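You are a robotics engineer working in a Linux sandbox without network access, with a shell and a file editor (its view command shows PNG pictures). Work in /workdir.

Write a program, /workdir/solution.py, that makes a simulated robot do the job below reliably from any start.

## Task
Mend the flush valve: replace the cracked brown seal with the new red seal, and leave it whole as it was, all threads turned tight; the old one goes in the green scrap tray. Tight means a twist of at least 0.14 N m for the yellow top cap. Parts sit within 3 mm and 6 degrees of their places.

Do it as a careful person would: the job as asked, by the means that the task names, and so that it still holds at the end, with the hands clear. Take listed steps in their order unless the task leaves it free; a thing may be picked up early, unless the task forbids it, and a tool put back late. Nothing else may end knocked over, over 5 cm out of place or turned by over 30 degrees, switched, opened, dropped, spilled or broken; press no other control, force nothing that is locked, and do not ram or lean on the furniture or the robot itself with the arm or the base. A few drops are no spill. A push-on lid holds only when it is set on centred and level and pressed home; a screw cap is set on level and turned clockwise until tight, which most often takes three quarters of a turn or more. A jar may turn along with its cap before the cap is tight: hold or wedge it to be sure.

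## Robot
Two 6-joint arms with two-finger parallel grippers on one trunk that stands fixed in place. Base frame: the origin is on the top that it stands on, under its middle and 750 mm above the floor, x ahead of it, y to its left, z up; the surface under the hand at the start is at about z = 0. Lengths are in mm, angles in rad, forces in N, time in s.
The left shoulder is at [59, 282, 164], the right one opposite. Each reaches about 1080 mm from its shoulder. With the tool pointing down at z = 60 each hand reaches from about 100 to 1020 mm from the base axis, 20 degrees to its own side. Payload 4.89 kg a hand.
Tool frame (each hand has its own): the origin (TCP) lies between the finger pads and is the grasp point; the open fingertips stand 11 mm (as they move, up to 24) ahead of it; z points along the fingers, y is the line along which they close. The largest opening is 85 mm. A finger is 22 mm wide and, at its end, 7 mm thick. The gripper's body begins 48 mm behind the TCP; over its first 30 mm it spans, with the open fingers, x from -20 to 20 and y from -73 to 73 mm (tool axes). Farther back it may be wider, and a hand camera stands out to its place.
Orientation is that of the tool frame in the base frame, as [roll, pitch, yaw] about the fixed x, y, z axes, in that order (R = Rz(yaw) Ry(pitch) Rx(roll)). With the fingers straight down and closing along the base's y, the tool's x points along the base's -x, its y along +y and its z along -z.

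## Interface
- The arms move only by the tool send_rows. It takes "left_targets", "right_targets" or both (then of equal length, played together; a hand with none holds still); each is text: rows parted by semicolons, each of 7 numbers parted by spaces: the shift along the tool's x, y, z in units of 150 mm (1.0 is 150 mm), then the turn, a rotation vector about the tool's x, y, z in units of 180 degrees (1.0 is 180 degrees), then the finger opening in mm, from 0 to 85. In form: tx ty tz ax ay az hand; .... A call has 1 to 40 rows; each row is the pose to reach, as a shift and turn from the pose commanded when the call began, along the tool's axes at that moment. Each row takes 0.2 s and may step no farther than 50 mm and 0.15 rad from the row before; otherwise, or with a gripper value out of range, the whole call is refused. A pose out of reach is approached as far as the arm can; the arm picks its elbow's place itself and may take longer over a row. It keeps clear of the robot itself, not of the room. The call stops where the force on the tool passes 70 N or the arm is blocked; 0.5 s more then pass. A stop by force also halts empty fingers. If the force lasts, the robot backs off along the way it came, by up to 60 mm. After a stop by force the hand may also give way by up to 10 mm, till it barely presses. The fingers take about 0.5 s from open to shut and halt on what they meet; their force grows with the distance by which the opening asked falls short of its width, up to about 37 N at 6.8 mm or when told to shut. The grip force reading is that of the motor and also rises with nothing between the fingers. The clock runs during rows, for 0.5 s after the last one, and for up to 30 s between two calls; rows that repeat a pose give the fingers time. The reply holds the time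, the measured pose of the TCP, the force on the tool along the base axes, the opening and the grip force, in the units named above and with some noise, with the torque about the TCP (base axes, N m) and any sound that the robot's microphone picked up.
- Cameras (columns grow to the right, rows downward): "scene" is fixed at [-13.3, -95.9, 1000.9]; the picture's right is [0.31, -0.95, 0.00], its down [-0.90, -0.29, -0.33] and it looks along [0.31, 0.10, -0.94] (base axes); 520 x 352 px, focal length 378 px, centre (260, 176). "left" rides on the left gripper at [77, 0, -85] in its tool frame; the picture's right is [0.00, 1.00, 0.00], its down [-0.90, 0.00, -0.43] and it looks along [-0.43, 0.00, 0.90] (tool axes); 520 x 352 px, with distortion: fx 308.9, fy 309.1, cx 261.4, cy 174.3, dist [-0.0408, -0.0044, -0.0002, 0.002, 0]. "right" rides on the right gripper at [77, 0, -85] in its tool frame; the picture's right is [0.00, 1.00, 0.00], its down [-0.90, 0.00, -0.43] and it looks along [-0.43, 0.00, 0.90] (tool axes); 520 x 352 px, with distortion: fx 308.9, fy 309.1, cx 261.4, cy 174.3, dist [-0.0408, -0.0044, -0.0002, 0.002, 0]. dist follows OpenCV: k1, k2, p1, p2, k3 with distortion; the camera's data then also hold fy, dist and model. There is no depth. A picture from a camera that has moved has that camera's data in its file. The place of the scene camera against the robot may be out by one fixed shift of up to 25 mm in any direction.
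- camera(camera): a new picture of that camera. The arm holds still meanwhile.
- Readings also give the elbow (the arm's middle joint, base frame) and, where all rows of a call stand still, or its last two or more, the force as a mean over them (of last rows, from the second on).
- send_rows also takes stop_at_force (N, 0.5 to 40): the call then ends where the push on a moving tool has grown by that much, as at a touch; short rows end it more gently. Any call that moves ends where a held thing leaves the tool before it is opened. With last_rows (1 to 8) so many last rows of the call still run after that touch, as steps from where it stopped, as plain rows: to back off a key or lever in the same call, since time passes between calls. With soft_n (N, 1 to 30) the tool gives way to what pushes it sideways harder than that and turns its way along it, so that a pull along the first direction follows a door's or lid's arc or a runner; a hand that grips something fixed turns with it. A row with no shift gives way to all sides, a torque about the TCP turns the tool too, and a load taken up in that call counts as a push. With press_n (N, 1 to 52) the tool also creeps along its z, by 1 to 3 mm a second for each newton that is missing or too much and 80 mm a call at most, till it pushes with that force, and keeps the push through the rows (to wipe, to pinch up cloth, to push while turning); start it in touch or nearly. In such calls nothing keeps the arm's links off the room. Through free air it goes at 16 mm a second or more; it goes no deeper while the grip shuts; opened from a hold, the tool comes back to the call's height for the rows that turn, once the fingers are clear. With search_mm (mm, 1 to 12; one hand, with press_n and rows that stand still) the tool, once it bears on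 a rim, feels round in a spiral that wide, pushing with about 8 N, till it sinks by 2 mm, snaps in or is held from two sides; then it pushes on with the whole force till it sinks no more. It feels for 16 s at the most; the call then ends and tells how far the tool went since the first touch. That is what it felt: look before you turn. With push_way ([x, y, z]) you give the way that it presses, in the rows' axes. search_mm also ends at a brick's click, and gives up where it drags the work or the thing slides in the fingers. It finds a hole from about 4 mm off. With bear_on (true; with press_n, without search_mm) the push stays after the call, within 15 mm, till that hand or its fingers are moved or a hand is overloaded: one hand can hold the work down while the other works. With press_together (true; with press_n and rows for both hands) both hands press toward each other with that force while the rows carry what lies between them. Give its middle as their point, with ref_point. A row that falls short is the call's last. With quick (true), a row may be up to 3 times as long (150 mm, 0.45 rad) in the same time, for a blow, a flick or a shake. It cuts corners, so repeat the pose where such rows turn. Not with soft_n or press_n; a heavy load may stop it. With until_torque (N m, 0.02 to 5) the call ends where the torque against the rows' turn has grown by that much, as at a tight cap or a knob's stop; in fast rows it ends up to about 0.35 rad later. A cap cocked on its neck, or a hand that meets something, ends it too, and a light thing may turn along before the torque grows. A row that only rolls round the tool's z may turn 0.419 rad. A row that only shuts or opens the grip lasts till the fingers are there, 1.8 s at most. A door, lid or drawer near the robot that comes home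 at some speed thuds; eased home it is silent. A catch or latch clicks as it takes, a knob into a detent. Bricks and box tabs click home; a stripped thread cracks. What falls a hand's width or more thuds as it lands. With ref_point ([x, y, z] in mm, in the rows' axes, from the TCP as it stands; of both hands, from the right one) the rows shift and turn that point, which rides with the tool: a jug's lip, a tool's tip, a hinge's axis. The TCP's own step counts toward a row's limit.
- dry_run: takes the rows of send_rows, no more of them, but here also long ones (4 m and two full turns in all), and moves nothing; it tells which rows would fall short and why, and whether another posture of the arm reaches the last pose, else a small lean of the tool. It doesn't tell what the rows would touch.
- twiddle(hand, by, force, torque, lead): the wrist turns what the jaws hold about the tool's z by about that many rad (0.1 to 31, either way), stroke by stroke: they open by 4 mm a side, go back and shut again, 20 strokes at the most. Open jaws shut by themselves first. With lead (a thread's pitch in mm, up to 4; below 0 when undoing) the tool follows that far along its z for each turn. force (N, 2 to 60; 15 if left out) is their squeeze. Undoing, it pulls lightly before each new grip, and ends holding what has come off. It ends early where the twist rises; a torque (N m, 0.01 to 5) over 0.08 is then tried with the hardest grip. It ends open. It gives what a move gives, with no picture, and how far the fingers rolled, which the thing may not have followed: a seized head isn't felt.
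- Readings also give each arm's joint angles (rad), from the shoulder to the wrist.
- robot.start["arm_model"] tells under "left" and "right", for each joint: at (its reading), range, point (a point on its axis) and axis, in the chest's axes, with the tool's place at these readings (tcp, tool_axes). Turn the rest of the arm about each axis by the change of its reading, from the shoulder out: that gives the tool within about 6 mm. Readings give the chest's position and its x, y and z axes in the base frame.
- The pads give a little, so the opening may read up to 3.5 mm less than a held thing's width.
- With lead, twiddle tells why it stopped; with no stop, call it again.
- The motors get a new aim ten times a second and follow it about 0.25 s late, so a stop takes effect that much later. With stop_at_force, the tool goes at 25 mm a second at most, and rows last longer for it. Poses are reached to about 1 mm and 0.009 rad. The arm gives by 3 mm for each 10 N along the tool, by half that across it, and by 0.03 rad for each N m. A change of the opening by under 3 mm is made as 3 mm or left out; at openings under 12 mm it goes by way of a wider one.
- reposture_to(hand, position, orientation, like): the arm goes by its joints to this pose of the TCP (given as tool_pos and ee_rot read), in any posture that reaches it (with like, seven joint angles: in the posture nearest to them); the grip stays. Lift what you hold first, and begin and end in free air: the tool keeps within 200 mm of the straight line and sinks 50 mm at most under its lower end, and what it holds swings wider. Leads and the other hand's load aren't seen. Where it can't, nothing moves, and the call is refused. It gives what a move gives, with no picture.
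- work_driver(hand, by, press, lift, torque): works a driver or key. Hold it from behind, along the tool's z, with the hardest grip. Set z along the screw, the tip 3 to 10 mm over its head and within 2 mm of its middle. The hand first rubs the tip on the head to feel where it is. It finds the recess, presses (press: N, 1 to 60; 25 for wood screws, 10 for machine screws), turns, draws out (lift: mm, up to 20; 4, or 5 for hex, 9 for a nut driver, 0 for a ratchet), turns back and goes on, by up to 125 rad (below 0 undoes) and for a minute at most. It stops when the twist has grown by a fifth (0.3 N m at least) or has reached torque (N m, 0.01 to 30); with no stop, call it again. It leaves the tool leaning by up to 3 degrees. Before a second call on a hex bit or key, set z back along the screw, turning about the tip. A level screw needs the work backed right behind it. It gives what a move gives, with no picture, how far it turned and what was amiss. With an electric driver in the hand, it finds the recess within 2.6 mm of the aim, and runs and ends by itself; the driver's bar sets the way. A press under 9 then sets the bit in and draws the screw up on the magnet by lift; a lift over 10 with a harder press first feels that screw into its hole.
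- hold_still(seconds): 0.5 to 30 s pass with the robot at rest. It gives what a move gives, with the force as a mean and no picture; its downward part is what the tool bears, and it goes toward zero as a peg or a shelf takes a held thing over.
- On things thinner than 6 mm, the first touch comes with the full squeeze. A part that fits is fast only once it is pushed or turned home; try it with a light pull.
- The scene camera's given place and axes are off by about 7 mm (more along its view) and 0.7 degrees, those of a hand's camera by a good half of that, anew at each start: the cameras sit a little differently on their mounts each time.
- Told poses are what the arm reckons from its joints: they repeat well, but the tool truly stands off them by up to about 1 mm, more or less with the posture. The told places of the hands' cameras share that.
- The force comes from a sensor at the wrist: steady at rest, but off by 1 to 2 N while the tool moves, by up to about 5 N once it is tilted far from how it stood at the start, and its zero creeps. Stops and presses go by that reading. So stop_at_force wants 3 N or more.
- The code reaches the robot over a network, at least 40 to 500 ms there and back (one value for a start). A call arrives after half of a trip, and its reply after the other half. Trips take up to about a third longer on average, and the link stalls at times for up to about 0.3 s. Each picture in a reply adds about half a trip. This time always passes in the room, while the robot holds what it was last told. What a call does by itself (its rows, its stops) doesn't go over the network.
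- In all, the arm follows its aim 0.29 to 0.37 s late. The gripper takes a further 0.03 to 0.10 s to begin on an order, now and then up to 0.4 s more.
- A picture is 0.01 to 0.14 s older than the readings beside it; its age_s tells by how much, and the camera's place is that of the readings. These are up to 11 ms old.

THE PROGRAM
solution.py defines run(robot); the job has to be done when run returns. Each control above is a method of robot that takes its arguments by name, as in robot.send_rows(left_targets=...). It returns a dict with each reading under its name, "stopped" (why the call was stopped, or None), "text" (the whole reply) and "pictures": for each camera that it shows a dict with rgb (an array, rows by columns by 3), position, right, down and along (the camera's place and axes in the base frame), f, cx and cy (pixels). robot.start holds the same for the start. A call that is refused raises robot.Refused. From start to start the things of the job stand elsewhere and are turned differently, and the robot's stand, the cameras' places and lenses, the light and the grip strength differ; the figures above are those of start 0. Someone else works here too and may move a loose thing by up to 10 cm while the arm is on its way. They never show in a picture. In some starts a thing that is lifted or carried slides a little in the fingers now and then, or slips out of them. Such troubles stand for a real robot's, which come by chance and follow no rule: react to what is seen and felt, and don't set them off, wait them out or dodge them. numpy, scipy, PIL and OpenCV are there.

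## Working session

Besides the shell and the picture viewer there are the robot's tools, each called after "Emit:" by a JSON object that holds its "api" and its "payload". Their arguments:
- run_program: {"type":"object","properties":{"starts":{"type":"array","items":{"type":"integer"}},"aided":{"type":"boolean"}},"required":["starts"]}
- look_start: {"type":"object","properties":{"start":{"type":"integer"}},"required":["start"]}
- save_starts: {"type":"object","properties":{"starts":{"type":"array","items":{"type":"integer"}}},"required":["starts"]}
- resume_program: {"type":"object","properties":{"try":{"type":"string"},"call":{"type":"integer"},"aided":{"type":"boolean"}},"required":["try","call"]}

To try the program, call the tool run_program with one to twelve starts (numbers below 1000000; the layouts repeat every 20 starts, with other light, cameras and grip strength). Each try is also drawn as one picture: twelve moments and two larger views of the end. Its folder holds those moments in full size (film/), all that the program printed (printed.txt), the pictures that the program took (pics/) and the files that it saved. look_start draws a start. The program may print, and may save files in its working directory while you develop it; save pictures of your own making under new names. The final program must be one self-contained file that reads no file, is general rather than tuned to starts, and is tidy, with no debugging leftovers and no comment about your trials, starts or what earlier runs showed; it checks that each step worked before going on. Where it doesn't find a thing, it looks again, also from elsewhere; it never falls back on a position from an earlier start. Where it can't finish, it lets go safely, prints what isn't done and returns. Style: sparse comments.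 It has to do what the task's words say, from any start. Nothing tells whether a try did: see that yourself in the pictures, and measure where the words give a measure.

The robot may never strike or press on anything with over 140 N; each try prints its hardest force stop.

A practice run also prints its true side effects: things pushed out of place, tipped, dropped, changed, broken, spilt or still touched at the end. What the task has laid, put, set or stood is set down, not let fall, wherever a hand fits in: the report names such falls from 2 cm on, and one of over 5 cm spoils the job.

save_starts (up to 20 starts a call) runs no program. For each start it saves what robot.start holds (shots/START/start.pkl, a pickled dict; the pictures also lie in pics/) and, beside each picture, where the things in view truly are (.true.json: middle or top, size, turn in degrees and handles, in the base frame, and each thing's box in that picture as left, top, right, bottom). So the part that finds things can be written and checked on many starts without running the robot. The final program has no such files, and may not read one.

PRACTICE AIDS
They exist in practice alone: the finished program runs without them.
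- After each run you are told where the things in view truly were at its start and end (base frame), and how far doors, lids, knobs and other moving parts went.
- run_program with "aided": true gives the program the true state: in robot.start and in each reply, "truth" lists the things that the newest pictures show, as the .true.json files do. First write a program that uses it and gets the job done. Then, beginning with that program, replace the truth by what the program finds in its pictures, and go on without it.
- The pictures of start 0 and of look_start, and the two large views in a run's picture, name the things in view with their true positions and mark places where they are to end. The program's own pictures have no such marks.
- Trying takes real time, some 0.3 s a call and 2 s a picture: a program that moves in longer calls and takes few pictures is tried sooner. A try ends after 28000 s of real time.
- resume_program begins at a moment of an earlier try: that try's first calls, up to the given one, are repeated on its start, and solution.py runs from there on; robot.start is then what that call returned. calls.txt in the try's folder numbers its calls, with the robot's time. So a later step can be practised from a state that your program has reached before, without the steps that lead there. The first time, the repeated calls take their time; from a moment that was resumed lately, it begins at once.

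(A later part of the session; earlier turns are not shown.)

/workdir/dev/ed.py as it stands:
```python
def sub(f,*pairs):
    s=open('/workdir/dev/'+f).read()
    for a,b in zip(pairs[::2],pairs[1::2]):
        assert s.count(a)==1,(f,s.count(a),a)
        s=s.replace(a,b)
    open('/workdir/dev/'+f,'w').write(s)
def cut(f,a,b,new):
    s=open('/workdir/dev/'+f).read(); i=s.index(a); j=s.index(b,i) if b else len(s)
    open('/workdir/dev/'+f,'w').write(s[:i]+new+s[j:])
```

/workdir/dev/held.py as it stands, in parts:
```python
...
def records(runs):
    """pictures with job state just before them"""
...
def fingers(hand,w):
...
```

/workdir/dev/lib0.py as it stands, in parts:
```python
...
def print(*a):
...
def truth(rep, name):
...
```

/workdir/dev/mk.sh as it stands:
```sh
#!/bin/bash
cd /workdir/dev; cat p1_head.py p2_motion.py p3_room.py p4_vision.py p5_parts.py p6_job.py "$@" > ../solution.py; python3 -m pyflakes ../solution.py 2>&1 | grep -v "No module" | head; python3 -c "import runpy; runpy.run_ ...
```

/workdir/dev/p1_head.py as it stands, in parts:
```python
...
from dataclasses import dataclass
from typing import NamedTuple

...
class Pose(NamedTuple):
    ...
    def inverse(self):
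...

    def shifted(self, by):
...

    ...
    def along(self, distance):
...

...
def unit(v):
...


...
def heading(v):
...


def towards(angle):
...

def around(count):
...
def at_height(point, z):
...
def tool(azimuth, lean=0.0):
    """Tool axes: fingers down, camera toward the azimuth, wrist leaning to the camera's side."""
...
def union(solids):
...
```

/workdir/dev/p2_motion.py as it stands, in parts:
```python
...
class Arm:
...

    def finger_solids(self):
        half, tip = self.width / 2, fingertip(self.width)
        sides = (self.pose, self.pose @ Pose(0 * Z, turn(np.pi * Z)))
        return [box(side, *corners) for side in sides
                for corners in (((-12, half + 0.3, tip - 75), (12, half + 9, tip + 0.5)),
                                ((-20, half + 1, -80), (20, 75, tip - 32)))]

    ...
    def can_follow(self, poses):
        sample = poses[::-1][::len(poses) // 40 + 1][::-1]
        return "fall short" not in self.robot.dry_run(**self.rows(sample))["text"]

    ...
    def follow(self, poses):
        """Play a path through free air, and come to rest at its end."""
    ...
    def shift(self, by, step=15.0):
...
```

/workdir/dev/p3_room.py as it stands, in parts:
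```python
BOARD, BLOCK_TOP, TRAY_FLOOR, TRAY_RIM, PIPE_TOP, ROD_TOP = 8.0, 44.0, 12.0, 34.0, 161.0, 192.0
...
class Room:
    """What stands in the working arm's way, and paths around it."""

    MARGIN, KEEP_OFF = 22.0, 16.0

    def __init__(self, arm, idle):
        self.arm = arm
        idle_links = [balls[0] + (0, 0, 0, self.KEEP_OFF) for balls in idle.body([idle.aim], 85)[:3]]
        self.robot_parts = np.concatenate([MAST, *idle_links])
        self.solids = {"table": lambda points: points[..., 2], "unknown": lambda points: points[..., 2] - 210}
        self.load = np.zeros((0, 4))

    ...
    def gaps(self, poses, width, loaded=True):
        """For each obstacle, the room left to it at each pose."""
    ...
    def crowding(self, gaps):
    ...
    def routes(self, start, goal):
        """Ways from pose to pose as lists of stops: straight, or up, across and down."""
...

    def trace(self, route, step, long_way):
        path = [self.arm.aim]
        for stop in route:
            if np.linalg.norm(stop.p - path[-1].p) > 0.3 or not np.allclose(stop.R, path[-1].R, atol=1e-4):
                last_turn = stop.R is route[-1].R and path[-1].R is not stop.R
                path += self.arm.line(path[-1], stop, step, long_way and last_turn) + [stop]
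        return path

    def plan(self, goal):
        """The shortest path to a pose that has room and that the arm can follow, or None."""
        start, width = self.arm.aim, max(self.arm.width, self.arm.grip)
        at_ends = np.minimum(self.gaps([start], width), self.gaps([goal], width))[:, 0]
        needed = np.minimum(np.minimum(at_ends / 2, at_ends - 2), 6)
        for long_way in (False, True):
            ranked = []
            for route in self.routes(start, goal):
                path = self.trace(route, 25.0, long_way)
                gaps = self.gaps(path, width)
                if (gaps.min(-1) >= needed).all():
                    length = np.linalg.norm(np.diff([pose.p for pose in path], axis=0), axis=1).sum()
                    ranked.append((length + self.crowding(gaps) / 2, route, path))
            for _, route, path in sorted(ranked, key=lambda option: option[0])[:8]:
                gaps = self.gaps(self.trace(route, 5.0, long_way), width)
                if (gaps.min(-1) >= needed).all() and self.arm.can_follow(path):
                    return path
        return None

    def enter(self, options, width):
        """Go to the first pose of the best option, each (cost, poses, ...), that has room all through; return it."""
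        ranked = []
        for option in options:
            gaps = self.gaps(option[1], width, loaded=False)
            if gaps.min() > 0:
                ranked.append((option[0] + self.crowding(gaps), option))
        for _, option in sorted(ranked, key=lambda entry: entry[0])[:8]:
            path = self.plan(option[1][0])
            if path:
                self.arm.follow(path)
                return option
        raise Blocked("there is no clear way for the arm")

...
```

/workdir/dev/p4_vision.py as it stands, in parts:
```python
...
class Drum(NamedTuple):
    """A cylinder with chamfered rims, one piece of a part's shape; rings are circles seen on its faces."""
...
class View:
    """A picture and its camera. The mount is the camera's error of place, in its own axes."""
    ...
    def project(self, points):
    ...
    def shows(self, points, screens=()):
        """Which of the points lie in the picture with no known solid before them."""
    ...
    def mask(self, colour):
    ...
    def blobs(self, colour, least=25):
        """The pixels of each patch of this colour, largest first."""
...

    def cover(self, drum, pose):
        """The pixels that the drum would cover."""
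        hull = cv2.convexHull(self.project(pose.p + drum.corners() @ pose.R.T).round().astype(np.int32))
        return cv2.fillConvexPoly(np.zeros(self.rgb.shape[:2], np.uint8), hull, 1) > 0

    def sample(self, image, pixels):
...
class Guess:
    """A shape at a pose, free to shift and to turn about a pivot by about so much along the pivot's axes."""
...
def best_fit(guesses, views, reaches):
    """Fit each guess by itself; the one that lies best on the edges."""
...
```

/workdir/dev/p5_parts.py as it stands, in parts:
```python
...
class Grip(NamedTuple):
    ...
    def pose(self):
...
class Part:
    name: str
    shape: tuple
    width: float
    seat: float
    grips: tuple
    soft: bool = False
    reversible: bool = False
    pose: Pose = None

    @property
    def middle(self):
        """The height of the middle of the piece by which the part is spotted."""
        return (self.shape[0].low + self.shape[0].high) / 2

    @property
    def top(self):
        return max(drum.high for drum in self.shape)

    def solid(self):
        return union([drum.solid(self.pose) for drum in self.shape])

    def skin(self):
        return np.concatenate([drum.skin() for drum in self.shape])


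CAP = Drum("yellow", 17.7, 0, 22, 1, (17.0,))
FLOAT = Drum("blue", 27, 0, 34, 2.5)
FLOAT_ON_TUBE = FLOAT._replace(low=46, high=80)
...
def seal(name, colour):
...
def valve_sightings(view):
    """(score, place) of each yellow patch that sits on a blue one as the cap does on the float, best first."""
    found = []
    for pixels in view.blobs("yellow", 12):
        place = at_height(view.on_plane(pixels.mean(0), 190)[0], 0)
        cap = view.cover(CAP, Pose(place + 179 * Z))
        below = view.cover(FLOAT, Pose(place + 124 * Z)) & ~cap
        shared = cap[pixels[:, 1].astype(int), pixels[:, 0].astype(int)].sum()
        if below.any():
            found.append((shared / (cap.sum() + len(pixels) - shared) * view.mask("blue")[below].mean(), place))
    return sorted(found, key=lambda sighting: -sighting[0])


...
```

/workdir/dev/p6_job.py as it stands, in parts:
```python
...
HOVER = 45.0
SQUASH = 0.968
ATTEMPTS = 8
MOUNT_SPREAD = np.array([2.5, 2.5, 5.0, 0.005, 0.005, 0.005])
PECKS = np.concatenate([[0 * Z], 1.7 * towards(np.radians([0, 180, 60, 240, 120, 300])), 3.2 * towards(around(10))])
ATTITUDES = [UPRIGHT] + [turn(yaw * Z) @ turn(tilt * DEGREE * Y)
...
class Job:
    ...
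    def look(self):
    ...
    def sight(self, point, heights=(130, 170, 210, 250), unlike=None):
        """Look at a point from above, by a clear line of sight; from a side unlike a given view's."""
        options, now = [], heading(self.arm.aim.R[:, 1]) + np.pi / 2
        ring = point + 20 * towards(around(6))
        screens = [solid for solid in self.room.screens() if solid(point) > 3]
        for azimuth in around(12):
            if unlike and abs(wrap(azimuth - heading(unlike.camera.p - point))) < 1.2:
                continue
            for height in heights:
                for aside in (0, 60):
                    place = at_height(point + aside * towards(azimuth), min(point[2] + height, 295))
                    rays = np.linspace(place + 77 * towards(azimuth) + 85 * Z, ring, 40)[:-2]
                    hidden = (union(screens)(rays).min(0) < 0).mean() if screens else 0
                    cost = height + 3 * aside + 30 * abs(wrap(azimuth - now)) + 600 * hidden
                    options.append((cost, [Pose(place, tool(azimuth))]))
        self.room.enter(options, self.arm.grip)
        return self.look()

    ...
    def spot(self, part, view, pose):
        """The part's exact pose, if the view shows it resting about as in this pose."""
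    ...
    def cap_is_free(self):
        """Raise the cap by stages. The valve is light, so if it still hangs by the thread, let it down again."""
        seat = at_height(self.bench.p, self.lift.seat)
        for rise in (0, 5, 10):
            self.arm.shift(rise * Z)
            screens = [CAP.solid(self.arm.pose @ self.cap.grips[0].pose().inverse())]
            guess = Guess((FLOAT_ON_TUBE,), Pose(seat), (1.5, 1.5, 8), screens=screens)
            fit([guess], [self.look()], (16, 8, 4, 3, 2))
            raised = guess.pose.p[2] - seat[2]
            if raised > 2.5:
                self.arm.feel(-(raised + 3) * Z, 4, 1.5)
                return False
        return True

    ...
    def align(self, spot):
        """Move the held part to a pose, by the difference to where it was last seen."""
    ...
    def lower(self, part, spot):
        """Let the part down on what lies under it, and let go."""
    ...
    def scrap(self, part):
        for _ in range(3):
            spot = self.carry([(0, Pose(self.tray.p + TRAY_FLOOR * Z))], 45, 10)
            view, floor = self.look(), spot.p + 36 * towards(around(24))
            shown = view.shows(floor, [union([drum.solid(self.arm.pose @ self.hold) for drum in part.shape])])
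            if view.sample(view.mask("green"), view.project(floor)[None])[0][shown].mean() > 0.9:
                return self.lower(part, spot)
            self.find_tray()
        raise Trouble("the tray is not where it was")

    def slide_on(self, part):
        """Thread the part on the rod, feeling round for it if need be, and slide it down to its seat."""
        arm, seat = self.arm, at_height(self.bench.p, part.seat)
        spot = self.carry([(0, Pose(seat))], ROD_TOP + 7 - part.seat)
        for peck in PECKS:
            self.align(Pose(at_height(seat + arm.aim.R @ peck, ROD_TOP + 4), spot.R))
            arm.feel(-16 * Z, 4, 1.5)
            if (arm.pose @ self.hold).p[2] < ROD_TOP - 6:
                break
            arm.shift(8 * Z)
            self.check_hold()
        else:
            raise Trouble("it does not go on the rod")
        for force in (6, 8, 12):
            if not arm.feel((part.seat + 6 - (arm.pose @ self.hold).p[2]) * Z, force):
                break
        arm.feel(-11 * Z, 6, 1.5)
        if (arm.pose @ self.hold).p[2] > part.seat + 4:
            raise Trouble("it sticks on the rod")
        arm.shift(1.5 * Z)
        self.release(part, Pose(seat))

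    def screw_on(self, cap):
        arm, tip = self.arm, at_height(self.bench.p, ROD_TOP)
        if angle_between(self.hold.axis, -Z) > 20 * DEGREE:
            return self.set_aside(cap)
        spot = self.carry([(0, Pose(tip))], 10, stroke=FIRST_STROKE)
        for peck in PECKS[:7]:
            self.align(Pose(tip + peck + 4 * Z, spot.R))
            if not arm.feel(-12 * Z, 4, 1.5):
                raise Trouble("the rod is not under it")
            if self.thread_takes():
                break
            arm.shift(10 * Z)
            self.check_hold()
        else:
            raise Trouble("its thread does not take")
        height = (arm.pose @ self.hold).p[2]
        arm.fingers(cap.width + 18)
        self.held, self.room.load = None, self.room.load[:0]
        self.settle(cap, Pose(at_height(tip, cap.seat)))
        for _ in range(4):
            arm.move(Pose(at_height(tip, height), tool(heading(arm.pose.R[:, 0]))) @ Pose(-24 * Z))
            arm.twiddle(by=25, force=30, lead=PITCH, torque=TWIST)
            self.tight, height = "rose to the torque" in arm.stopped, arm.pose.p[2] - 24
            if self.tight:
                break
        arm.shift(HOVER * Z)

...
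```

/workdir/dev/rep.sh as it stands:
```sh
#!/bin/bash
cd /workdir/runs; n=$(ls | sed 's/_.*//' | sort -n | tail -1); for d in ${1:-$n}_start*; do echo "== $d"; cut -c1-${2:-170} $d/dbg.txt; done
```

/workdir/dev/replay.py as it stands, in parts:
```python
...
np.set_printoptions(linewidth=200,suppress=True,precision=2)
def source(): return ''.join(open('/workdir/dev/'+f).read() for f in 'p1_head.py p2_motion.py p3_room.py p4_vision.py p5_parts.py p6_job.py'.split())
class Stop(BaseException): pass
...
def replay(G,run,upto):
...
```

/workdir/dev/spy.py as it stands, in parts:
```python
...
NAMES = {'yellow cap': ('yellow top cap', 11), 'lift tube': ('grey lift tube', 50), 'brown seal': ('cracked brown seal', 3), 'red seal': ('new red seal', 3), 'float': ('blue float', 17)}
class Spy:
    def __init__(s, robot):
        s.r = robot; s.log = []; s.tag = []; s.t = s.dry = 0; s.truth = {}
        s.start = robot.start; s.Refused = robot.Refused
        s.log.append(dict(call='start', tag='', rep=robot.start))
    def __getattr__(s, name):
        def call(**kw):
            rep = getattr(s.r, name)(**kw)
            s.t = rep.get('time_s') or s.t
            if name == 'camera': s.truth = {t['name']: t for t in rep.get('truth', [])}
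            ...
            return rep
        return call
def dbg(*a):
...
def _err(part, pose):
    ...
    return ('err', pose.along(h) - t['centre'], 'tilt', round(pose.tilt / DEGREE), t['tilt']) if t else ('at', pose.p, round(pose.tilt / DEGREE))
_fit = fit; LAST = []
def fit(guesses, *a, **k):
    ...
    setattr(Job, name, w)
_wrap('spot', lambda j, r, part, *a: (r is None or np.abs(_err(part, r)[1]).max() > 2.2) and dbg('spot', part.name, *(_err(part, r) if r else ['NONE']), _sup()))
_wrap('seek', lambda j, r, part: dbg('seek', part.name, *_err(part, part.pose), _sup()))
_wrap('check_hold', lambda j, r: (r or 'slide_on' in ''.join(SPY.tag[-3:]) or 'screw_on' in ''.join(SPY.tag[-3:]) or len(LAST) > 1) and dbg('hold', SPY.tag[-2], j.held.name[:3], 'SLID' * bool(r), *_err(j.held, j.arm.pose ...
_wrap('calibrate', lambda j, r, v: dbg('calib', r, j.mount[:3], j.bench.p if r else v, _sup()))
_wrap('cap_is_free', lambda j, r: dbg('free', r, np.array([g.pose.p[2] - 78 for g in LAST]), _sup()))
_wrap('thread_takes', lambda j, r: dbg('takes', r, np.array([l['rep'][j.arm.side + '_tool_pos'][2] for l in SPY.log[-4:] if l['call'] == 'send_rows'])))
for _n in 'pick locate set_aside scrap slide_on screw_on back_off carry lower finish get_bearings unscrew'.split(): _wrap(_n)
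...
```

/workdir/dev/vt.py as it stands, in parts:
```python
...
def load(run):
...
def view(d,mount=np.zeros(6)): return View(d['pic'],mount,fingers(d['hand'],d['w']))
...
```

View /workdir/v/a.png

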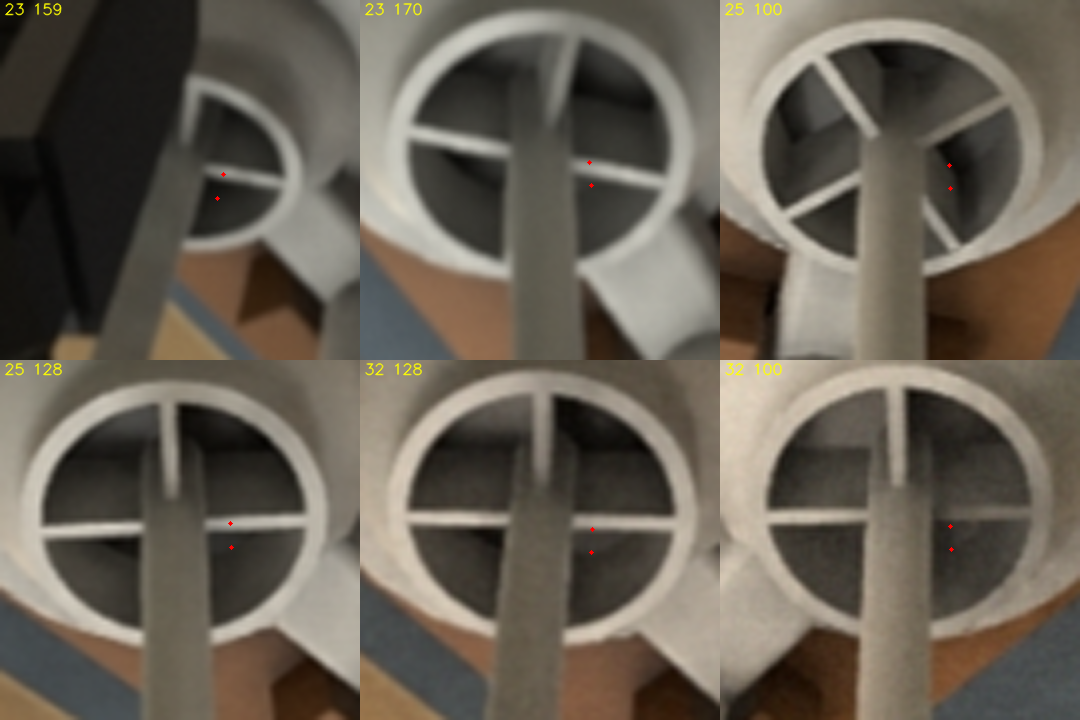

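```bash
cd /workdir/dev && cat > dry3.py <<'EOF'
from replay import *
exec(source())
_pl=Room.plan
def pl(self,goal):
    r=_pl(self,goal)
    if r is None and len(self.load) and self.arm.aim.p[2]>300:
        start=self.arm.aim; w=max(self.arm.width,self.arm.grip); names=['spare','self','robot']+list(self.solids)
        at=np.minimum(self.gaps([start],w),self.gaps([goal],w))[:,0]; needed=np.minimum(np.minimum(at/2,at-2),6)
        print('goal',goal.p,round(np.degrees(heading(goal.R[:,1])+np.pi/2)),'from',round(np.degrees(heading(start.R[:,1])+np.pi/2)),{n:round(a,1) for n,a in zip(names,at) if a<15})
        for route in list(self.routes(start,goal))[:7]:
            g=self.gaps(self.trace(route,5.,False),w).min(-1); print('   ',{n:round(a,1) for n,a,b in zip(names,g,needed) if a<b},end='')
        print(); raise Stop
    return r
Room.plan=pl
replay(globals(),'013_start24',10000)
log=pickle.load(open('/workdir/runs/013_start36/log.pkl','rb'))
import collections
print(collections.Counter((l['tag'],l['rep']['text'].split('(')[1].split(':')[1][:40]) for l in log if l['call']=='dry_run' and 'fall short' in l['rep']['text']))
EOF
python3 dry3.py
cat > held2.py <<'EOF'
from held import *
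RUNS=[r.split('/')[-1] for r in sorted(glob.glob('/workdir/runs/01[1-3]_*'))]
for run in RUNS:
    R=list(records([run])); k=[n for n,d in enumerate(R) if d['tag']=='pick.red/check_hold'][0]
    out=[]; h=R[k]['hand']; az=unit(h.R[:,0]*[1,1,0])
    c0=np.array(R[k-2]['truth']['new red seal']['centre'])
    est=[]
    for d in R[k-2:k]:
        v=View(d['pic'],d['mount'],fingers(d['hand'],d['w'])); g=Guess(seal('','red').shape,Pose(c0-3*Z),(6,6,.5)); fit([g],[v],(5,3,2)); out.append((g.pose.along(3)-c0)@az)
    out.append((h.along(13)-c0)@az); out.append((h.along(13)-c0)[2])
    sc=[]
    for d in (R[k],R[k+1],R[k+2]):
        v=View(d['pic'],d['mount'],fingers(d['hand'],d['w'])); hh=d['hand']; c=np.array(d['truth']['new red seal']['centre'])
        y=unit(hh.R[:,1]*[1,1,0]); Rr=np.column_stack([np.cross(y,Z),y,Z])
        g=Guess((Drum('red',28,0,6,.3,(6.25,27.8),(1,.968,1)),),Pose(c-3*Z,Rr),(3,3,3),(.03,.05,.03),Pose(hh.along(14),hh.R)); fit([g],[v],(8,5,4,3,2))
        sc+= [(hh.inverse()@g.pose).along(3)@unit(np.array([77,0,-98])), (c-hh.p)@hh.R@unit(np.array([77,0,-98]))]
    print(run[4:],np.round(out,1),np.round(sc,1),R[k]['w'],d['mount'][:3].round(1))
EOF
python3 held2.py
```

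```text
goal [370.1   32.64 144.07] -60 from -60 {'rod': np.float64(9.1)}
    {'rod': np.float64(-4.3)}    {'shelf': np.float64(-6.2)}    {'block': np.float64(-6.2), 'body': np.float64(2.0), 'rod': np.float64(-5.7), 'brown seal': np.float64(4.7)}    {'rod': np.float64(-6.5)}    {'rod': np.float64(-6.4)}    {'block': np.float64(-4.3), 'guides': np.float64(3.9), 'rod': np.float64(-7.0)}    {'block': np.float64(-9.3), 'guides': np.float64(-20.3), 'body': np.float64(-13.3), 'rod': np.float64(-4.8), 'pipe': np.float64(-15.1), 'brown seal': np.float64(-4.5)}
Counter({('get_bearings/seek.red', ' the arm would meet the other arm; short'): 24})
start7 [-0.6  0.5  0.7 33. ] [-11.1 -10.9 -11.4 -11.1 -10.8 -11.5] 52.4 [ 2.1 -0.6  0.5]
start19 [-0.4  0.4 -1.9 -0.3] [-8.9 -8.3 -8.3 -8.2 -8.  -8.6] 51.6 [ 0.7 -1.9  2.7]
start2 [-1.5  1.2  0.1  0.9] [-12.1 -10.7 -12.6 -10.7 -12.  -11.1] 53.5 [ 2.2  0.9 -5.3]
start6 [-0.8  0.2  1.7  1.6] [-13.3 -12.6 -13.  -12.  -13.5 -12.9] 52.4 [  1.3   0.7 -10. ]
start8 [-1.1  0.1 -0.4 -1.1] [-10.4  -9.5  -9.9  -9.3 -10.  -10. ] 52.0 [ 0.4 -0.8  2.5]
start20 [ 0.7 -0.2  0.  -1.3] [-11.8  -9.8 -11.5 -10.6 -11.3 -10.7] 53.7 [3.8 2.2 3.3]
start21 [ 0.4  0.2 -0.4 -1.1] [-11.6  -9.5 -10.7  -9.1 -11.9 -10. ] 53.5 [-0.5 -0.4  1.3]
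start23 [-0.6  0.7  0.2 -0.3] [-11.5 -10.3 -11.5 -10.1 -11.4  -9.9] 51.9 [-1.3 -0.4 -4.9]
start24 [-0.8 -0.6  0.3  0.3] [-12.1 -10.6 -12.4 -10.8 -12.3 -10.8] 51.4 [-0.5 -2.  -0.5]
start25 [-1.3 -1.  -2.6  0.6] [-8.9 -8.  -9.  -7.8 -8.5 -8.2] 52.5 [ 3.  -5.2 -5.6]
start29 [-1.9 -1.7 -1.9  2.1] [-11.7  -9.2 -11.3  -9.2 -11.7 -10.1] 51.6 [ 5.4  0.5 -5.6]
start30 [-0.3  0.2  1.3 -1.6] [-12.  -11.2 -12.  -11.4 -11.6 -11.5] 52.1 [-1.3  0.9  5.9]
start31 [-0.7 -0.5 -1.1  1.6] [-12.1 -10.5 -11.8 -10.3 -12.6 -10.5] 53.6 [ 5.8  0.1 -4.8]
start32 [ 0.2  0.2  0.9 -1.2] [-11.7 -10.9 -11.3 -10.4 -10.8 -10.1] 52.5 [ 4.1  0.7 -1.5]
start33 [-1.1 -0.1 -0.7  0.1] [-10.6  -9.9 -10.9  -9.8 -10.9 -10.5] 51.9 [-0.5  1.9 -5.2]
start34 [-0.7  0.3 -1.9 -0.5] [-9.3 -8.3 -8.5 -8.1 -8.3 -9.1] 51.9 [2.1 1.6 1.5]
start36 [-0.5 -0.1 -0.6  1. ] [-12.  -10.2 -12.   -9.9 -11.5  -9.9] 52.0 [ 1.8 -5.3  1.1]
```

```bash
cd /workdir/dev && python3 - <<'EOF'
import pickle,numpy as np,glob
log=pickle.load(open('/workdir/runs/012_start19/log.pkl','rb'))
for i in range(268,282):
    l=log[i];p=l['rep']
    if l['call']!='dry_run': print(i,l['call'],l['tag'],p.get('time_s'),p.get('left_tool_pos'),p.get('left_width'),p.get('left_gripper_force'),(p['stopped'] or '')[:60],[(t['centre'],t['tilt']) for t in p.get('truth',[]) if 'tube' in t['name']])
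for r in ('011_start7','013_start20','013_start34'):
    log=pickle.load(open(f'/workdir/runs/{r}/log.pkl','rb')); last=None; out=[]
    for i,l in enumerate(log):
        for t in l['rep'].get('truth',[]) if l['call'] in ('camera','start') else []:
            if t['name']=='yellow top cap' and t['centre'][2]<30 and t['centre']!=last: last=t['centre']; out.append((i,last))
    print(r,out)
EOF
python3 - <<'EOF'
import sys; sys.path.insert(0,'/workdir/dev')
from ed import *
sub('p6_job.py','SQUASH = 0.968','SQUASH = 0.961',
'PECKS = np.concatenate([[0 * Z], 1.7 * towards(np.radians([0, 180, 60, 240, 120, 300])), 3.2 * towards(around(10))])',
'''PECKS = np.array([(x, y, 0) for y in (0, 1.5, -1.5, 3, -3) for x in (0, 1.6, -1.6, 3.2, -3.2)])''',
'            self.align(Pose(at_height(seat + arm.aim.R @ peck, ROD_TOP + 4), spot.R))\n',
'            self.align(Pose(at_height(seat + tool(arm.azimuth) @ peck, ROD_TOP + 4), spot.R))\n',
'> part.seat + 4:\n','> part.seat + 11:\n',
'heading(self.arm.aim.R[:, 1]) + np.pi / 2\n','self.arm.azimuth\n',
'        for peck in PECKS[:7]:\n','        for peck in PECKS[[0, 1, 2, 5, 10]]:\n',
'''            view, floor = self.look(), spot.p + 36 * towards(around(24))
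            shown = view.shows(floor, [union([drum.solid(self.arm.pose @ self.hold) for drum in part.shape])])
            if view.sample(view.mask("green"), view.project(floor)[None])[0][shown].mean() > 0.9:
                return self.lower(part, spot)
''','''            if tray_is_at(self.look(), self.tray):
                return self.lower(part, spot)
''',
'''        for rise in (0, 5, 10):
            self.arm.shift(rise * Z)
            screens = [CAP.solid(self.arm.pose @ self.cap.grips[0].pose().inverse())]
            guess = Guess((FLOAT_ON_TUBE,), Pose(seat), (1.5, 1.5, 8), screens=screens)
            fit([guess], [self.look()], (16, 8, 4, 3, 2))
            raised = guess.pose.p[2] - seat[2]
''','''        for rise, at_most in ((0, 8), (5, 8), (10, 14)):
            self.arm.shift(rise * Z)
            screens = [CAP.solid(self.arm.pose @ self.cap.grips[0].pose().inverse())]
            guesses = [Guess((FLOAT_ON_TUBE,), Pose(seat + height * Z), (1.5, 1.5, 4), screens=screens)
                       for height in range(0, at_most + 1, 4)]
            raised = best_fit(guesses, [self.look()], (6, 4, 3, 2)).pose.p[2] - seat[2]
''')
sub('p2_motion.py','''    def finger_solids(self):''','''    @property
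    def azimuth(self):
        return heading(self.aim.R[:, 1]) + np.pi / 2

    def finger_solids(self):''')
sub('p4_vision.py','''    def cover(self, drum, pose):
        """The pixels that the drum would cover."""
        hull = cv2.convexHull(self.project(pose.p + drum.corners() @ pose.R.T).round().astype(np.int32))''','''    def cover(self, corners, pose):
        """The pixels that a convex thing with these corners would cover."""
        hull = cv2.convexHull(self.project(pose.p + corners @ pose.R.T).round().astype(np.int32))''')
sub('p5_parts.py','view.cover(CAP, ','view.cover(CAP.corners(), ','view.cover(FLOAT, ','view.cover(FLOAT.corners(), ')
open('/workdir/dev/p5_parts.py','a').write('''

def tray_is_at(view, frame):
    corners = np.array([(x, y, z) for x in (-63, 63) for y in (-58, 58) for z in (BOARD, TRAY_RIM + 1)])
    green, outline = view.mask("green"), view.cover(corners, frame)
    return green[outline].sum() > max(0.93 * green.sum(), 0.25 * outline.sum())
''')
sub('p3_room.py','22.0, 16.0','22.0, 20.0')
cut('p3_room.py','    def trace(','    def trace(','''    def detours(self, start, goal):
        """More ways, for tight places: by stops picked at random near both ends."""
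        random = np.random.default_rng(0)

        def way_out(end):
            up = end.shifted(random.choice((0, 0, 25, 60)) * Z)
            return [up, up.shifted(random.choice((0, 45, 80)) * towards(random.uniform(-np.pi, np.pi)))]

        for _ in range(80):
            out, back = way_out(start), way_out(goal)
            between = out[1].p + (back[1].p - out[1].p) * random.random(3)
            yield [*out, Pose(between, (start.R, goal.R)[random.integers(2)]), *back[::-1], goal]

''')
cut('p3_room.py','    def plan(','    def enter(','''    def plan(self, goal, ways):
        """The shortest of these ways to a pose that has room and that the arm can follow, or None."""
        start, width = self.arm.aim, max(self.arm.width, self.arm.grip)
        at_ends = np.minimum(self.gaps([start], width), self.gaps([goal], width))[:, 0]
        needed = np.minimum(np.minimum(at_ends / 2, at_ends - 2), 6)
        for long_way in (False, True):
            ranked = []
            for route in ways(start, goal):
                path = self.trace(route, 25.0, long_way)
                gaps = self.gaps(path, width)
                if (gaps.min(-1) >= needed).all():
                    length = np.linalg.norm(np.diff([pose.p for pose in path], axis=0), axis=1).sum()
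                    ranked.append((length + self.crowding(gaps) / 2, route, path))
            roomy = (path for _, route, path in sorted(ranked, key=lambda option: option[0])[:12]
                     if (self.gaps(self.trace(route, 5.0, long_way), width).min(-1) >= needed).all())
            for path in islice(roomy, 3):
                if self.arm.can_follow(path):
                    return path
        return None

''')
sub('p3_room.py','''        for _, option in sorted(ranked, key=lambda entry: entry[0])[:8]:
            path = self.plan(option[1][0])
            if path:
                self.arm.follow(path)
                return option
''','''        ranked.sort(key=lambda entry: entry[0])
        for best, ways in product((ranked[:4], ranked[4:16:2]), (self.routes, self.detours)):
            for _, option in best:
                path = self.plan(option[1][0], ways)
                if path:
                    self.arm.follow(path)
                    return option
''')
sub('p1_head.py','from typing import','from itertools import islice, product\nfrom typing import')
EOF
cd /workdir/dev; cat > t1.py <<'EOF'
from held import *
for run in [r.split('/')[-1] for r in sorted(glob.glob('/workdir/runs/01[1-3]_*'))]:
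    for d in records([run]):
        if d['tag']=='scrap.bro' and 'green scrap tray' in d['truth']:
            v=View(d['pic'],d['mount']); c=at_height(d['truth']['green scrap tray']['centre'],0); out=[]
            corners = np.array([(x, y, z) for x in (-63, 63) for y in (-58, 58) for z in (BOARD, TRAY_RIM + 1)])
            for off in (0*X,20*X,-20*X,20*Y,-20*Y):
                o=v.cover(corners,Pose(c+off)); g=v.mask('green'); out.append(g[o].sum()/g.sum())
                if not off.any(): out.append(g[o].sum()/o.sum())
            print(run[-2:],np.round(out,2),end='; '); break
EOF
python3 t1.py
```

```text
269 send_rows pick.lif 455.5 [268.8, -2.1, 159.9] 40.0 0.0  [([269.0, -14.0, 58.0], 0)]
270 camera pick.lif None None None None  [([269.0, -14.0, 58.0], 0)]
271 send_rows pick.lif 459.5 [269.5, -11.5, 116.3] 40.0 0.1  [([269.0, -14.0, 58.0], 0)]
272 send_rows pick.lif 461.1 [269.5, -11.5, 116.4] 22.0 39.0  [([269.0, -14.0, 58.0], 0)]
273 camera pick.lif/check_hold None None None None  [([269.0, -14.0, 58.0], 0)]
274 send_rows pick.lif 462.9 [269.3, -11.8, 145.8] 22.0 38.8  [([269.0, -15.0, 87.0], 0)]
275 camera pick.lif/check_hold None None None None  [([269.0, -15.0, 87.0], 0)]
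277 send_rows slide_on.lif/carry 465.6 [259.0, -6.5, 203.7] 0.0 29.5 stopped in row 6 (left hand): the held thing left the tool;  [([270.0, -15.0, 58.0], 0)]
278 hold_still back_off 467.8 [259.1, -6.8, 203.7] 0.0 29.2  [([270.0, -15.0, 58.0], 0)]
280 send_rows locate.lif 470.1 [268.7, -13.1, 232.6] 0.0 29.7  [([270.0, -15.0, 58.0], 0)]
281 camera locate.lif None None None None  [([270.0, -15.0, 58.0], 0)]
011_start7 [(66, [420.0, 156.0, 19.0]), (124, [419.0, 155.0, 19.0]), (178, [402.0, 90.0, 19.0])]
013_start20 [(66, [370.0, 106.0, 19.0]), (177, [337.0, 26.0, 19.0])]
013_start34 [(66, [369.0, 107.0, 19.0]), (168, [341.0, 202.0, 19.0])]
t7 [1.   0.78 0.94 0.81 0.99 0.78]; 19 [1.   0.76 1.   0.74 0.87 0.87]; t2 [1.   0.75 1.   0.76 0.87 0.87]; t6 [1.   0.82 0.96 0.81 0.97 0.79]; t8 [1.   0.83 0.97 0.81 0.96 0.82]; 20 [1.   0.76 0.85 0.97 0.79 0.97]; 21 [1.   0.77 0.84 0.97 0.78 0.97]; 23 [1.   0.76 1.   0.76 0.87 0.87]; 24 [1.   0.79 0.98 0.79 0.96 0.82]; 25 [1.   0.81 0.97 0.8  0.96 0.81]; 29 [1.   0.81 0.96 0.82 0.97 0.79]; 30 [1.   0.79 0.97 0.79 0.98 0.8 ]; 31 [1.   0.62 0.96 0.82 0.97 0.79]; 32 [1.   0.78 0.98 0.8  0.97 0.81]; 33 [1.   0.79 0.97 0.81 0.96 0.82]; 34 [1.   0.82 0.96 0.8  0.98 0.78]; 36 [1.   0.75 0.84 0.97 0.78 0.97]; 
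```

```bash
cd /workdir/dev && python3 - <<'EOF'
from ed import *
sub('p5_parts.py','''    green, outline = view.mask("green"), view.cover(corners, frame)
    return green[outline].sum() > max(0.93 * green.sum(), 0.25 * outline.sum())
''','''    outline = view.cover(corners, frame)
    return any(outline[tuple(pixels.astype(int).T[::-1])].mean() > 0.97 for pixels in view.blobs("green", 4000)[:1])
''')
sub('spy.py','''            rep = getattr(s.r, name)(**kw)
''','''            rep = s.inject(kw) if name == 'send_rows' else None
            rep = rep or getattr(s.r, name)(**kw)
''','''    def __getattr__''','''    def inject(s, kw):
        if not (JOB.held and len(kw) == 1): return
        key = next(iter(kw)); rows = kw[key].split(';'); tags = '/'.join(s.tag)
        for d in DROPS:
            if d[0] in tags and len(rows) > 6 and float(rows[0].split()[-1]) == 0 and (d[0].startswith('pick') or 'carry' in tags):
                DROPS.remove(d); f = np.random.default_rng(int(abs(s.start['pictures']['scene']['position'][0]) * 100)).uniform(*d[1:])
                k = max(1, int(f * len(rows))); w = str(min(85, JOB.held.width + 25))
                rows = rows[:k] + [' '.join(r.split()[:6] + [w]) for r in (rows + rows[-1:] * 3)[k:k + 3]]
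                s.r.send_rows(**{key: ';'.join(rows[:40])}); rep = s.r.send_rows(**{key: ';'.join(['0 0 0 0 0 0 0'] * 12)})
                s.truth = {t['name']: t for t in s.r.camera(camera='scene').get('truth', [])}
                names = [NAMES[JOB.held.name][0]] + ['blue float'] * (JOB.held is JOB.lift)
                dbg('DROP', d[0], round(f, 2), 'from', np.array(rep[JOB.arm.side + '_tool_pos']) - JOB.bench.p, 'to', *[x for n in names for x in ((s.truth[n]['centre'] - JOB.bench.p, s.truth[n]['tilt']) if n in s.truth else ['?'])])
                return {**rep, 'stopped': 'the held thing left the tool'}
    def __getattr__''','class Spy:','DROPS = []\nclass Spy:',
"(r or 'slide_on' in ''.join(SPY.tag[-3:]) or 'screw_on' in ''.join(SPY.tag[-3:]) or len(LAST) > 1)","(r or SPY.tag[-2][:8] in ('slide_on', 'screw_on') or _bad(j.held, j.arm.pose @ j.hold))",
"_fit = fit;","def _bad(part, pose):\n    e = _err(part, pose); return e[0] == 'err' and np.linalg.norm(e[1]) > 2.8\n_fit = fit;",
"lambda j, r, v: dbg('calib'","lambda j, r, v: r or dbg('calib'","lambda j, r: dbg('free'","lambda j, r: r or dbg('free'","lambda j, r: dbg('takes'","lambda j, r: r or dbg('takes'",
"lambda j, r, part: dbg('seek'","lambda j, r, part: (len(SPY.log) > 70 or _bad(part, part.pose)) and dbg('seek'",
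"(r is None or np.abs(_err(part, r)[1]).max() > 2.2)","(r is None or _bad(part, r))")
EOF
echo "DROPS += [('slide_on.lif', 0.25, 0.6)]" > drops.py; ./mk.sh spy.py drops.py
```

```text
(no output)
```

Emit:
{"api": "run_program", "payload": {"starts": [40,41,42,47], "aided": true}}

```text
start 40: the program ran to its end; ended at 598 s after 232 calls; force stops 0; side effects: none; picture: runs/014_start40/film.png
truly, at the start (base frame, mm): new red seal middle [225.0, -145.0, 25.0], turned -90.0 degrees; grey lift tube middle [255.0, 45.0, 128.0], turned -90.0 degrees; blue float middle [255.0, 45.0, 141.0], turned -90.0 degrees; yellow top cap middle [255.0, 45.0, 190.0], turned -90.0 degrees; cracked brown seal middle [255.0, 45.0, 75.0], turned -90.0 degrees; valve scrap top [240.0, 210.0, 12.0], turned -90.0 degrees; flush valve leaflet middle [539.0, 23.0, 133.0], turned -88.0 degrees; pale blue wash basin middle [530.0, -537.0, 50.0], turned -90.0 degrees; small orange t-shirt middle [529.0, -546.0, 36.0], its own corners (two of the hem, then the upper outer ends) [[615.0, -532.0, 6.0], [537.0, -550.0, 5.0], [481.0, -447.0, 5.0], [586.0, -620.0, 5.0]], the middle of its top edge [439.0, -518.0, 6.0], 21% lying open; green scrap tray middle [240.0, 210.0, 21.0], turned -90.0 degrees; flush valve body middle [255.0, 26.0, 103.0], turned -90.0 degrees; valve repair board middle [285.0, 35.0, 31.0], turned -90.0 degrees
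truly, at the end (base frame, mm): new red seal middle [255.0, 46.0, 75.0], turned 31.0 degrees; grey lift tube middle [254.0, 46.0, 128.0], turned -15.0 degrees; blue float middle [253.0, 47.0, 141.0], turned -15.0 degrees; yellow top cap middle [254.0, 46.0, 190.0], turned -100.0 degrees; cracked brown seal middle [238.0, 210.0, 15.0], turned -165.0 degrees; valve scrap top [240.0, 210.0, 12.0], turned -90.0 degrees; green scrap tray middle [240.0, 210.0, 21.0], turned -90.0 degrees; small orange t-shirt middle [529.0, -546.0, 36.0], its own corners (two of the hem, then the upper outer ends) [[615.0, -532.0, 6.0], [537.0, -550.0, 5.0], [481.0, -447.0, 5.0], [586.0, -620.0, 5.0]], the middle of its top edge [439.0, -518.0, 6.0], 21% lying open; pale blue wash basin middle [530.0, -537.0, 50.0], turned -90.0 degrees; flush valve body middle [254.0, 27.0, 103.0], turned -89.0 degrees
lift tube: the part slipped out of the fingers
The valve has its new seal and is tight; the old seal is in the scrap tray.

start 41: the program ran to its end; ended at 434 s after 199 calls; force stops 0; side effects: none; picture: runs/014_start41/film.png
truly, at the start (base frame, mm): new red seal middle [175.0, -145.0, 25.0], turned -90.0 degrees; grey lift tube middle [205.0, 45.0, 128.0], turned -90.0 degrees; blue float middle [205.0, 45.0, 141.0], turned -90.0 degrees; yellow top cap middle [205.0, 45.0, 190.0], turned -90.0 degrees; cracked brown seal middle [205.0, 45.0, 75.0], turned -90.0 degrees; valve scrap top [190.0, 210.0, 12.0], turned -90.0 degrees; flush valve leaflet middle [499.0, 87.0, 133.0], turned -91.0 degrees; pale blue wash basin middle [480.0, -537.0, 50.0], turned -90.0 degrees; small orange t-shirt middle [479.0, -546.0, 36.0], its own corners (two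 of the hem, then the upper outer ends) [[565.0, -532.0, 6.0], [487.0, -550.0, 5.0], [431.0, -447.0, 5.0], [536.0, -620.0, 5.0]], the middle of its top edge [389.0, -518.0, 6.0], 21% lying open; green scrap tray middle [190.0, 210.0, 21.0], turned -90.0 degrees
truly, at the end (base frame, mm): new red seal middle [205.0, 45.0, 75.0], turned -60.0 degrees; grey lift tube middle [344.0, -3.0, 32.0], turned -105.0 degrees; blue float middle [359.0, -7.0, 34.0], turned -106.0 degrees; yellow top cap middle [320.0, 107.0, 19.0], turned 42.0 degrees; cracked brown seal middle [189.0, 209.0, 15.0], turned 0.0 degrees; valve scrap top [190.0, 210.0, 12.0], turned -90.0 degrees; small orange t-shirt middle [479.0, -546.0, 36.0], its own corners (two of the hem, then the upper outer ends) [[565.0, -532.0, 6.0], [487.0, -550.0, 5.0], [431.0, -447.0, 5.0], [536.0, -620.0, 5.0]], the middle of its top edge [389.0, -518.0, 6.0], 21% lying open; pale blue wash basin middle [480.0, -537.0, 50.0], turned -90.0 degrees; green scrap tray middle [190.0, 210.0, 21.0], turned -90.0 degrees; flush valve leaflet middle [499.0, 87.0, 133.0], turned -91.0 degrees; flush valve body middle [205.0, 27.0, 103.0], turned -89.0 degrees
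lift tube: the part slipped out of the fingers
lift tube: there is no clear way for the arm
lift tube: there is no clear way for the arm
lift tube: there is no clear way for the arm
lift tube: there is no clear way for the arm
lift tube: there is no clear way for the arm
lift tube: there is no clear way for the arm
lift tube: there is no clear way for the arm
Stopped: the lift tube could not be put in its place. Not done: refit the lift tube and float; screw the cap on tight; see that the old seal is still in the tray.

start 42: the program ran to its end; ended at 614 s after 245 calls; force stops 0; side effects: none; picture: runs/014_start42/film.png
truly, at the start (base frame, mm): new red seal middle [225.0, 5.0, 25.0], turned -90.0 degrees; grey lift tube middle [255.0, 195.0, 128.0], turned -90.0 degrees; blue float middle [255.0, 195.0, 141.0], turned -90.0 degrees; yellow top cap middle [255.0, 195.0, 190.0], turned -90.0 degrees; cracked brown seal middle [255.0, 195.0, 75.0], turned -90.0 degrees; valve scrap top [240.0, 360.0, 12.0], turned -90.0 degrees; small orange t-shirt middle [529.0, -396.0, 36.0], its own corners (two of the hem, then the upper outer ends) [[615.0, -382.0, 6.0], [537.0, -400.0, 5.0], [481.0, -297.0, 5.0], [586.0, -470.0, 5.0]], the middle of its top edge [439.0, -368.0, 6.0], 21% lying open; pale blue wash basin middle [530.0, -387.0, 50.0], turned -90.0 degrees; green scrap tray middle [240.0, 360.0, 21.0], turned -90.0 degrees; flush valve body middle [255.0, 176.0, 103.0], turned -90.0 degrees; valve repair board middle [285.0, 185.0, 31.0], turned -90.0 degrees; flush valve leaflet middle [541.0, 170.0, 133.0], turned -92.0 degrees
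truly, at the end (base frame, mm): new red seal middle [256.0, 194.0, 75.0], turned -62.0 degrees; grey lift tube middle [256.0, 194.0, 128.0], turned -39.0 degrees; blue float middle [256.0, 194.0, 141.0], turned -8.0 degrees; yellow top cap middle [256.0, 194.0, 190.0], turned 58.0 degrees; cracked brown seal middle [241.0, 359.0, 15.0], turned -89.0 degrees; valve scrap top [240.0, 360.0, 12.0], turned -90.0 degrees; green scrap tray middle [240.0, 360.0, 21.0], turned -90.0 degrees; small orange t-shirt middle [529.0, -396.0, 36.0], its own corners (two of the hem, then the upper outer ends) [[615.0, -382.0, 6.0], [537.0, -400.0, 5.0], [481.0, -297.0, 5.0], [586.0, -470.0, 5.0]], the middle of its top edge [439.0, -368.0, 6.0], 21% lying open; pale blue wash basin middle [530.0, -387.0, 50.0], turned -90.0 degrees; flush valve body middle [255.0, 175.0, 103.0], turned -91.0 degrees; valve repair board middle [285.0, 185.0, 31.0], turned -90.0 degrees; flush valve leaflet middle [541.0, 170.0, 133.0], turned -92.0 degrees; peg tray middle [220.0, -720.0, 118.0], turned -90.0 degrees
lift tube: the part slipped out of the fingers
The valve has its new seal and is tight; the old seal is in the scrap tray.

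start 47: the program ran to its end; ended at 578 s after 225 calls; force stops 0; side effects: none; picture: runs/014_start47/film.png
truly, at the start (base frame, mm): new red seal middle [275.0, -95.0, 25.0], turned -90.0 degrees; grey lift tube middle [305.0, 95.0, 128.0], turned -90.0 degrees; blue float middle [305.0, 95.0, 141.0], turned -90.0 degrees; yellow top cap middle [305.0, 95.0, 190.0], turned -90.0 degrees; cracked brown seal middle [305.0, 95.0, 75.0], turned -90.0 degrees; valve scrap top [290.0, 260.0, 12.0], turned -90.0 degrees; small orange t-shirt middle [579.0, -496.0, 36.0], its own corners (two of the hem, then the upper outer ends) [[665.0, -482.0, 6.0], [587.0, -500.0, 5.0], [531.0, -397.0, 5.0], [636.0, -570.0, 5.0]], the middle of its top edge [489.0, -468.0, 6.0], 21% lying open; pale blue wash basin middle [580.0, -487.0, 50.0], turned -90.0 degrees; flush valve leaflet middle [603.0, 52.0, 133.0], turned -86.0 degrees; flush valve body middle [305.0, 76.0, 103.0], turned -90.0 degrees; green scrap tray middle [290.0, 260.0, 21.0], turned -90.0 degrees
truly, at the end (base frame, mm): new red seal middle [305.0, 96.0, 75.0], turned -61.0 degrees; grey lift tube middle [305.0, 96.0, 128.0], turned -75.0 degrees; blue float middle [305.0, 96.0, 141.0], turned -75.0 degrees; yellow top cap middle [305.0, 95.0, 190.0], turned -45.0 degrees; cracked brown seal middle [289.0, 261.0, 15.0], turned -104.0 degrees; valve scrap top [290.0, 260.0, 12.0], turned -90.0 degrees; green scrap tray middle [290.0, 260.0, 21.0], turned -90.0 degrees; small orange t-shirt middle [579.0, -496.0, 36.0], its own corners (two of the hem, then the upper outer ends) [[665.0, -482.0, 6.0], [587.0, -500.0, 5.0], [531.0, -397.0, 5.0], [636.0, -570.0, 5.0]],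 the middle of its top edge [489.0, -468.0, 6.0], 21% lying open; pale blue wash basin middle [580.0, -487.0, 50.0], turned -90.0 degrees; flush valve body middle [305.0, 76.0, 103.0], turned -90.0 degrees; valve repair board middle [335.0, 85.0, 31.0], turned -90.0 degrees
lift tube: the part slipped out of the fingers
The valve has its new seal and is tight; the old seal is in the scrap tray.
```

```bash
cd /workdir/dev && ./rep.sh "" 150
```

```text
== 014_start40
103@278 hold carry bro SLID err [-0.8,-2.9,2.0] tilt 6 1 in [-4.6,0.8,14.6] -37 w 52.0 az 60 0.81/64
106@286 hold carry bro SLID err [-0.8,-1.6,-0.0] tilt 6 6 in [-1.7,0.3,15.7] -31 w 52.0 az 45 0.69/64
131@328 hold pick.red red SLID err [-3.3,-1.4,-1.0] tilt 29 2 in [-1.0,-0.1,17.6] -61 w 52.0 az 15 0.72/64
135@345 hold carry red SLID err [-0.1,0.5,-0.0] tilt 29 29 in [2.1,0.4,14.1] -32 w 52.0 az 165 0.81/64
161@393 DROP slide_on.lif 0.43 from [49.4,-25.0,305.0] to [77.9,-43.9,58.0] 0 [78.9,-43.9,71.0] 0
162@400 STOP send_rows the held thing left the tool [303.5, 21.9, 305.0]
162@400 TROUBLE slide_on.lif/carry the part slipped out of the fingers [303.5,21.9,305.0]
166@405 spot lift tube NONE 0.08/2
169@409 spot lift tube NONE 0.09/2
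178@421 seek lift tube err [1.2,0.7,0.8] tilt 0 0 0.92/39
186@436 hold pick.lif lif  err [1.7,1.0,2.1] tilt 1 0 in [0.8,-0.6,14.7] -11 w 21.3 az 0 0.78/1
210@481 hold pick.yel yel  err [0.4,2.0,1.9] tilt 2 0 in [1.3,0.2,11.6] -1 w 35.6 az 75 0.66/1
230@598 END cpu 69 dry 0
== 014_start41
150@357 DROP slide_on.lif 0.6 from [17.5,-7.0,308.7] to [139.3,-48.7,32.0] 86 [154.3,-52.7,34.0] 90
151@366 STOP send_rows the held thing left the tool [222.2, 38.7, 308.7]
151@366 TROUBLE slide_on.lif/carry the part slipped out of the fingers [222.2,38.7,308.7]
155@371 spot lift tube NONE 0.09/2
158@375 spot lift tube NONE 0.07/2
167@388 seek lift tube err [2.3,-0.3,0.8] tilt 88 86 0.72/39
167@388 TROUBLE pick.lif there is no clear way for the arm [357.9,-6.0,163.1]
171@397 spot lift tube err [2.8,-0.6,0.3] tilt 89 86 0.73/2
171@397 TROUBLE pick.lif there is no clear way for the arm [359.0,-7.0,162.9]
175@402 spot lift tube err [2.8,-0.7,0.1] tilt 90 86 0.70/2
175@402 TROUBLE pick.lif there is no clear way for the arm [359.9,-6.8,162.9]
179@407 spot lift tube err [3.2,-0.7,-0.6] tilt 90 86 0.74/2
179@407 TROUBLE pick.lif there is no clear way for the arm [358.9,-6.9,161.9]
183@412 spot lift tube err [3.1,-0.8,-0.8] tilt 90 86 0.76/2
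183@412 TROUBLE pick.lif there is no clear way for the arm [359.8,-6.8,161.7]
187@418 spot lift tube err [2.8,-0.8,-0.9] tilt 90 86 0.74/2
187@418 TROUBLE pick.lif there is no clear way for the arm [360.0,-7.0,161.0]
191@422 spot lift tube err [2.9,-0.7,-1.0] tilt 90 86 0.72/2
191@422 TROUBLE pick.lif there is no clear way for the arm [359.9,-7.0,161.0]
195@428 spot lift tube err [2.9,-0.9,-1.1] tilt 90 86 0.73/2
197@433 END cpu 41 dry 0
== 014_start42
48@106 free False [3.6,3.8,3.9] 0.92/3
54@131 free False [3.8,3.9,4.0] 0.90/3
145@352 hold slide_on.red red  err [-0.9,-0.3,-0.3] tilt 0 1 in [0.3,0.2,13.6] -32 w 51.6 az 45 0.91/1
149@357 hold slide_on.red red  err [-0.4,-0.5,0.5] tilt 0 0 in [0.1,0.2,13.7] -32 w 51.6 az 45 0.89/1
172@395 DROP slide_on.lif 0.44 from [49.7,-23.8,305.4] to [82.8,35.0,33.0] 86 [79.8,49.0,34.0] 89
173@403 STOP send_rows the held thing left the tool [303.9, 171.2, 305.4]
173@403 TROUBLE slide_on.lif/carry the part slipped out of the fingers [303.9,171.2,305.4]
179@411 spot lift tube NONE 0.05/2
182@416 spot lift tube NONE 0.04/2
191@430 seek lift tube err [-0.9,0.8,2.2] tilt 90 86 0.68/39
194@441 spot lift tube err [-0.9,1.0,2.5] tilt 90 86 0.66/2
199@449 hold pick.lif lif SLID err [-0.3,-0.0,0.7] tilt 86 86 in [0.7,0.0,18.9] -57 w 21.6 az -79 0.68/64
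243@614 END cpu 51 dry 0
== 014_start47
151@366 DROP slide_on.lif 0.51 from [50.7,-25.5,304.6] to [73.1,-37.6,58.0] 0 [73.1,-37.6,71.0] 0
152@374 STOP send_rows the held thing left the tool [354.6, 70.1, 304.6]
152@374 TROUBLE slide_on.lif/carry the part slipped out of the fingers [354.6,70.1,304.6]
158@383 spot lift tube NONE 0.06/2
161@387 spot lift tube NONE 0.03/2
170@400 seek lift tube err [-0.5,0.4,0.4] tilt 0 0 0.92/39
223@578 END cpu 44 dry 0
```

```bash
cd /workdir/runs && python3 - <<'EOF'
import pickle,numpy as np,glob
for f in sorted(glob.glob('0*/log.pkl')):
    if f[:3]=='014': continue
    try: log=pickle.load(open(f,'rb'))
    except Exception as e: continue
    L=[l for l in log if isinstance(l,dict) and 'rep' in l and l['call']!='dry_run' and 'left_tool_pos' in l['rep']]
    for i,l in enumerate(L):
        if 'left the tool' in (l['rep']['stopped'] or ''):
            print(f[:12],l['rep']['stopped'][:18],[(x['rep']['time_s'],x['rep']['left_tool_pos'][2],x['rep']['left_width']) for x in L[i-3:i+1]],l['tag'])
EOF
grep -l "left the tool" 0*/printed.txt 0*/calls.txt 2>/dev/null | head -20
```

```text
010_start6/l stopped in row 5 ( [(156.4, 239.5, 60.0), (158.1, 184.6, 39.9), (159.6, 184.8, 22.0), (161.0, 246.9, 0.0)] griptube
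012_start19/ stopped in row 6 ( [(459.5, 116.3, 40.0), (461.1, 116.4, 22.0), (462.9, 145.8, 22.0), (465.6, 203.7, 0.0)] slide_on.lif/carry
```

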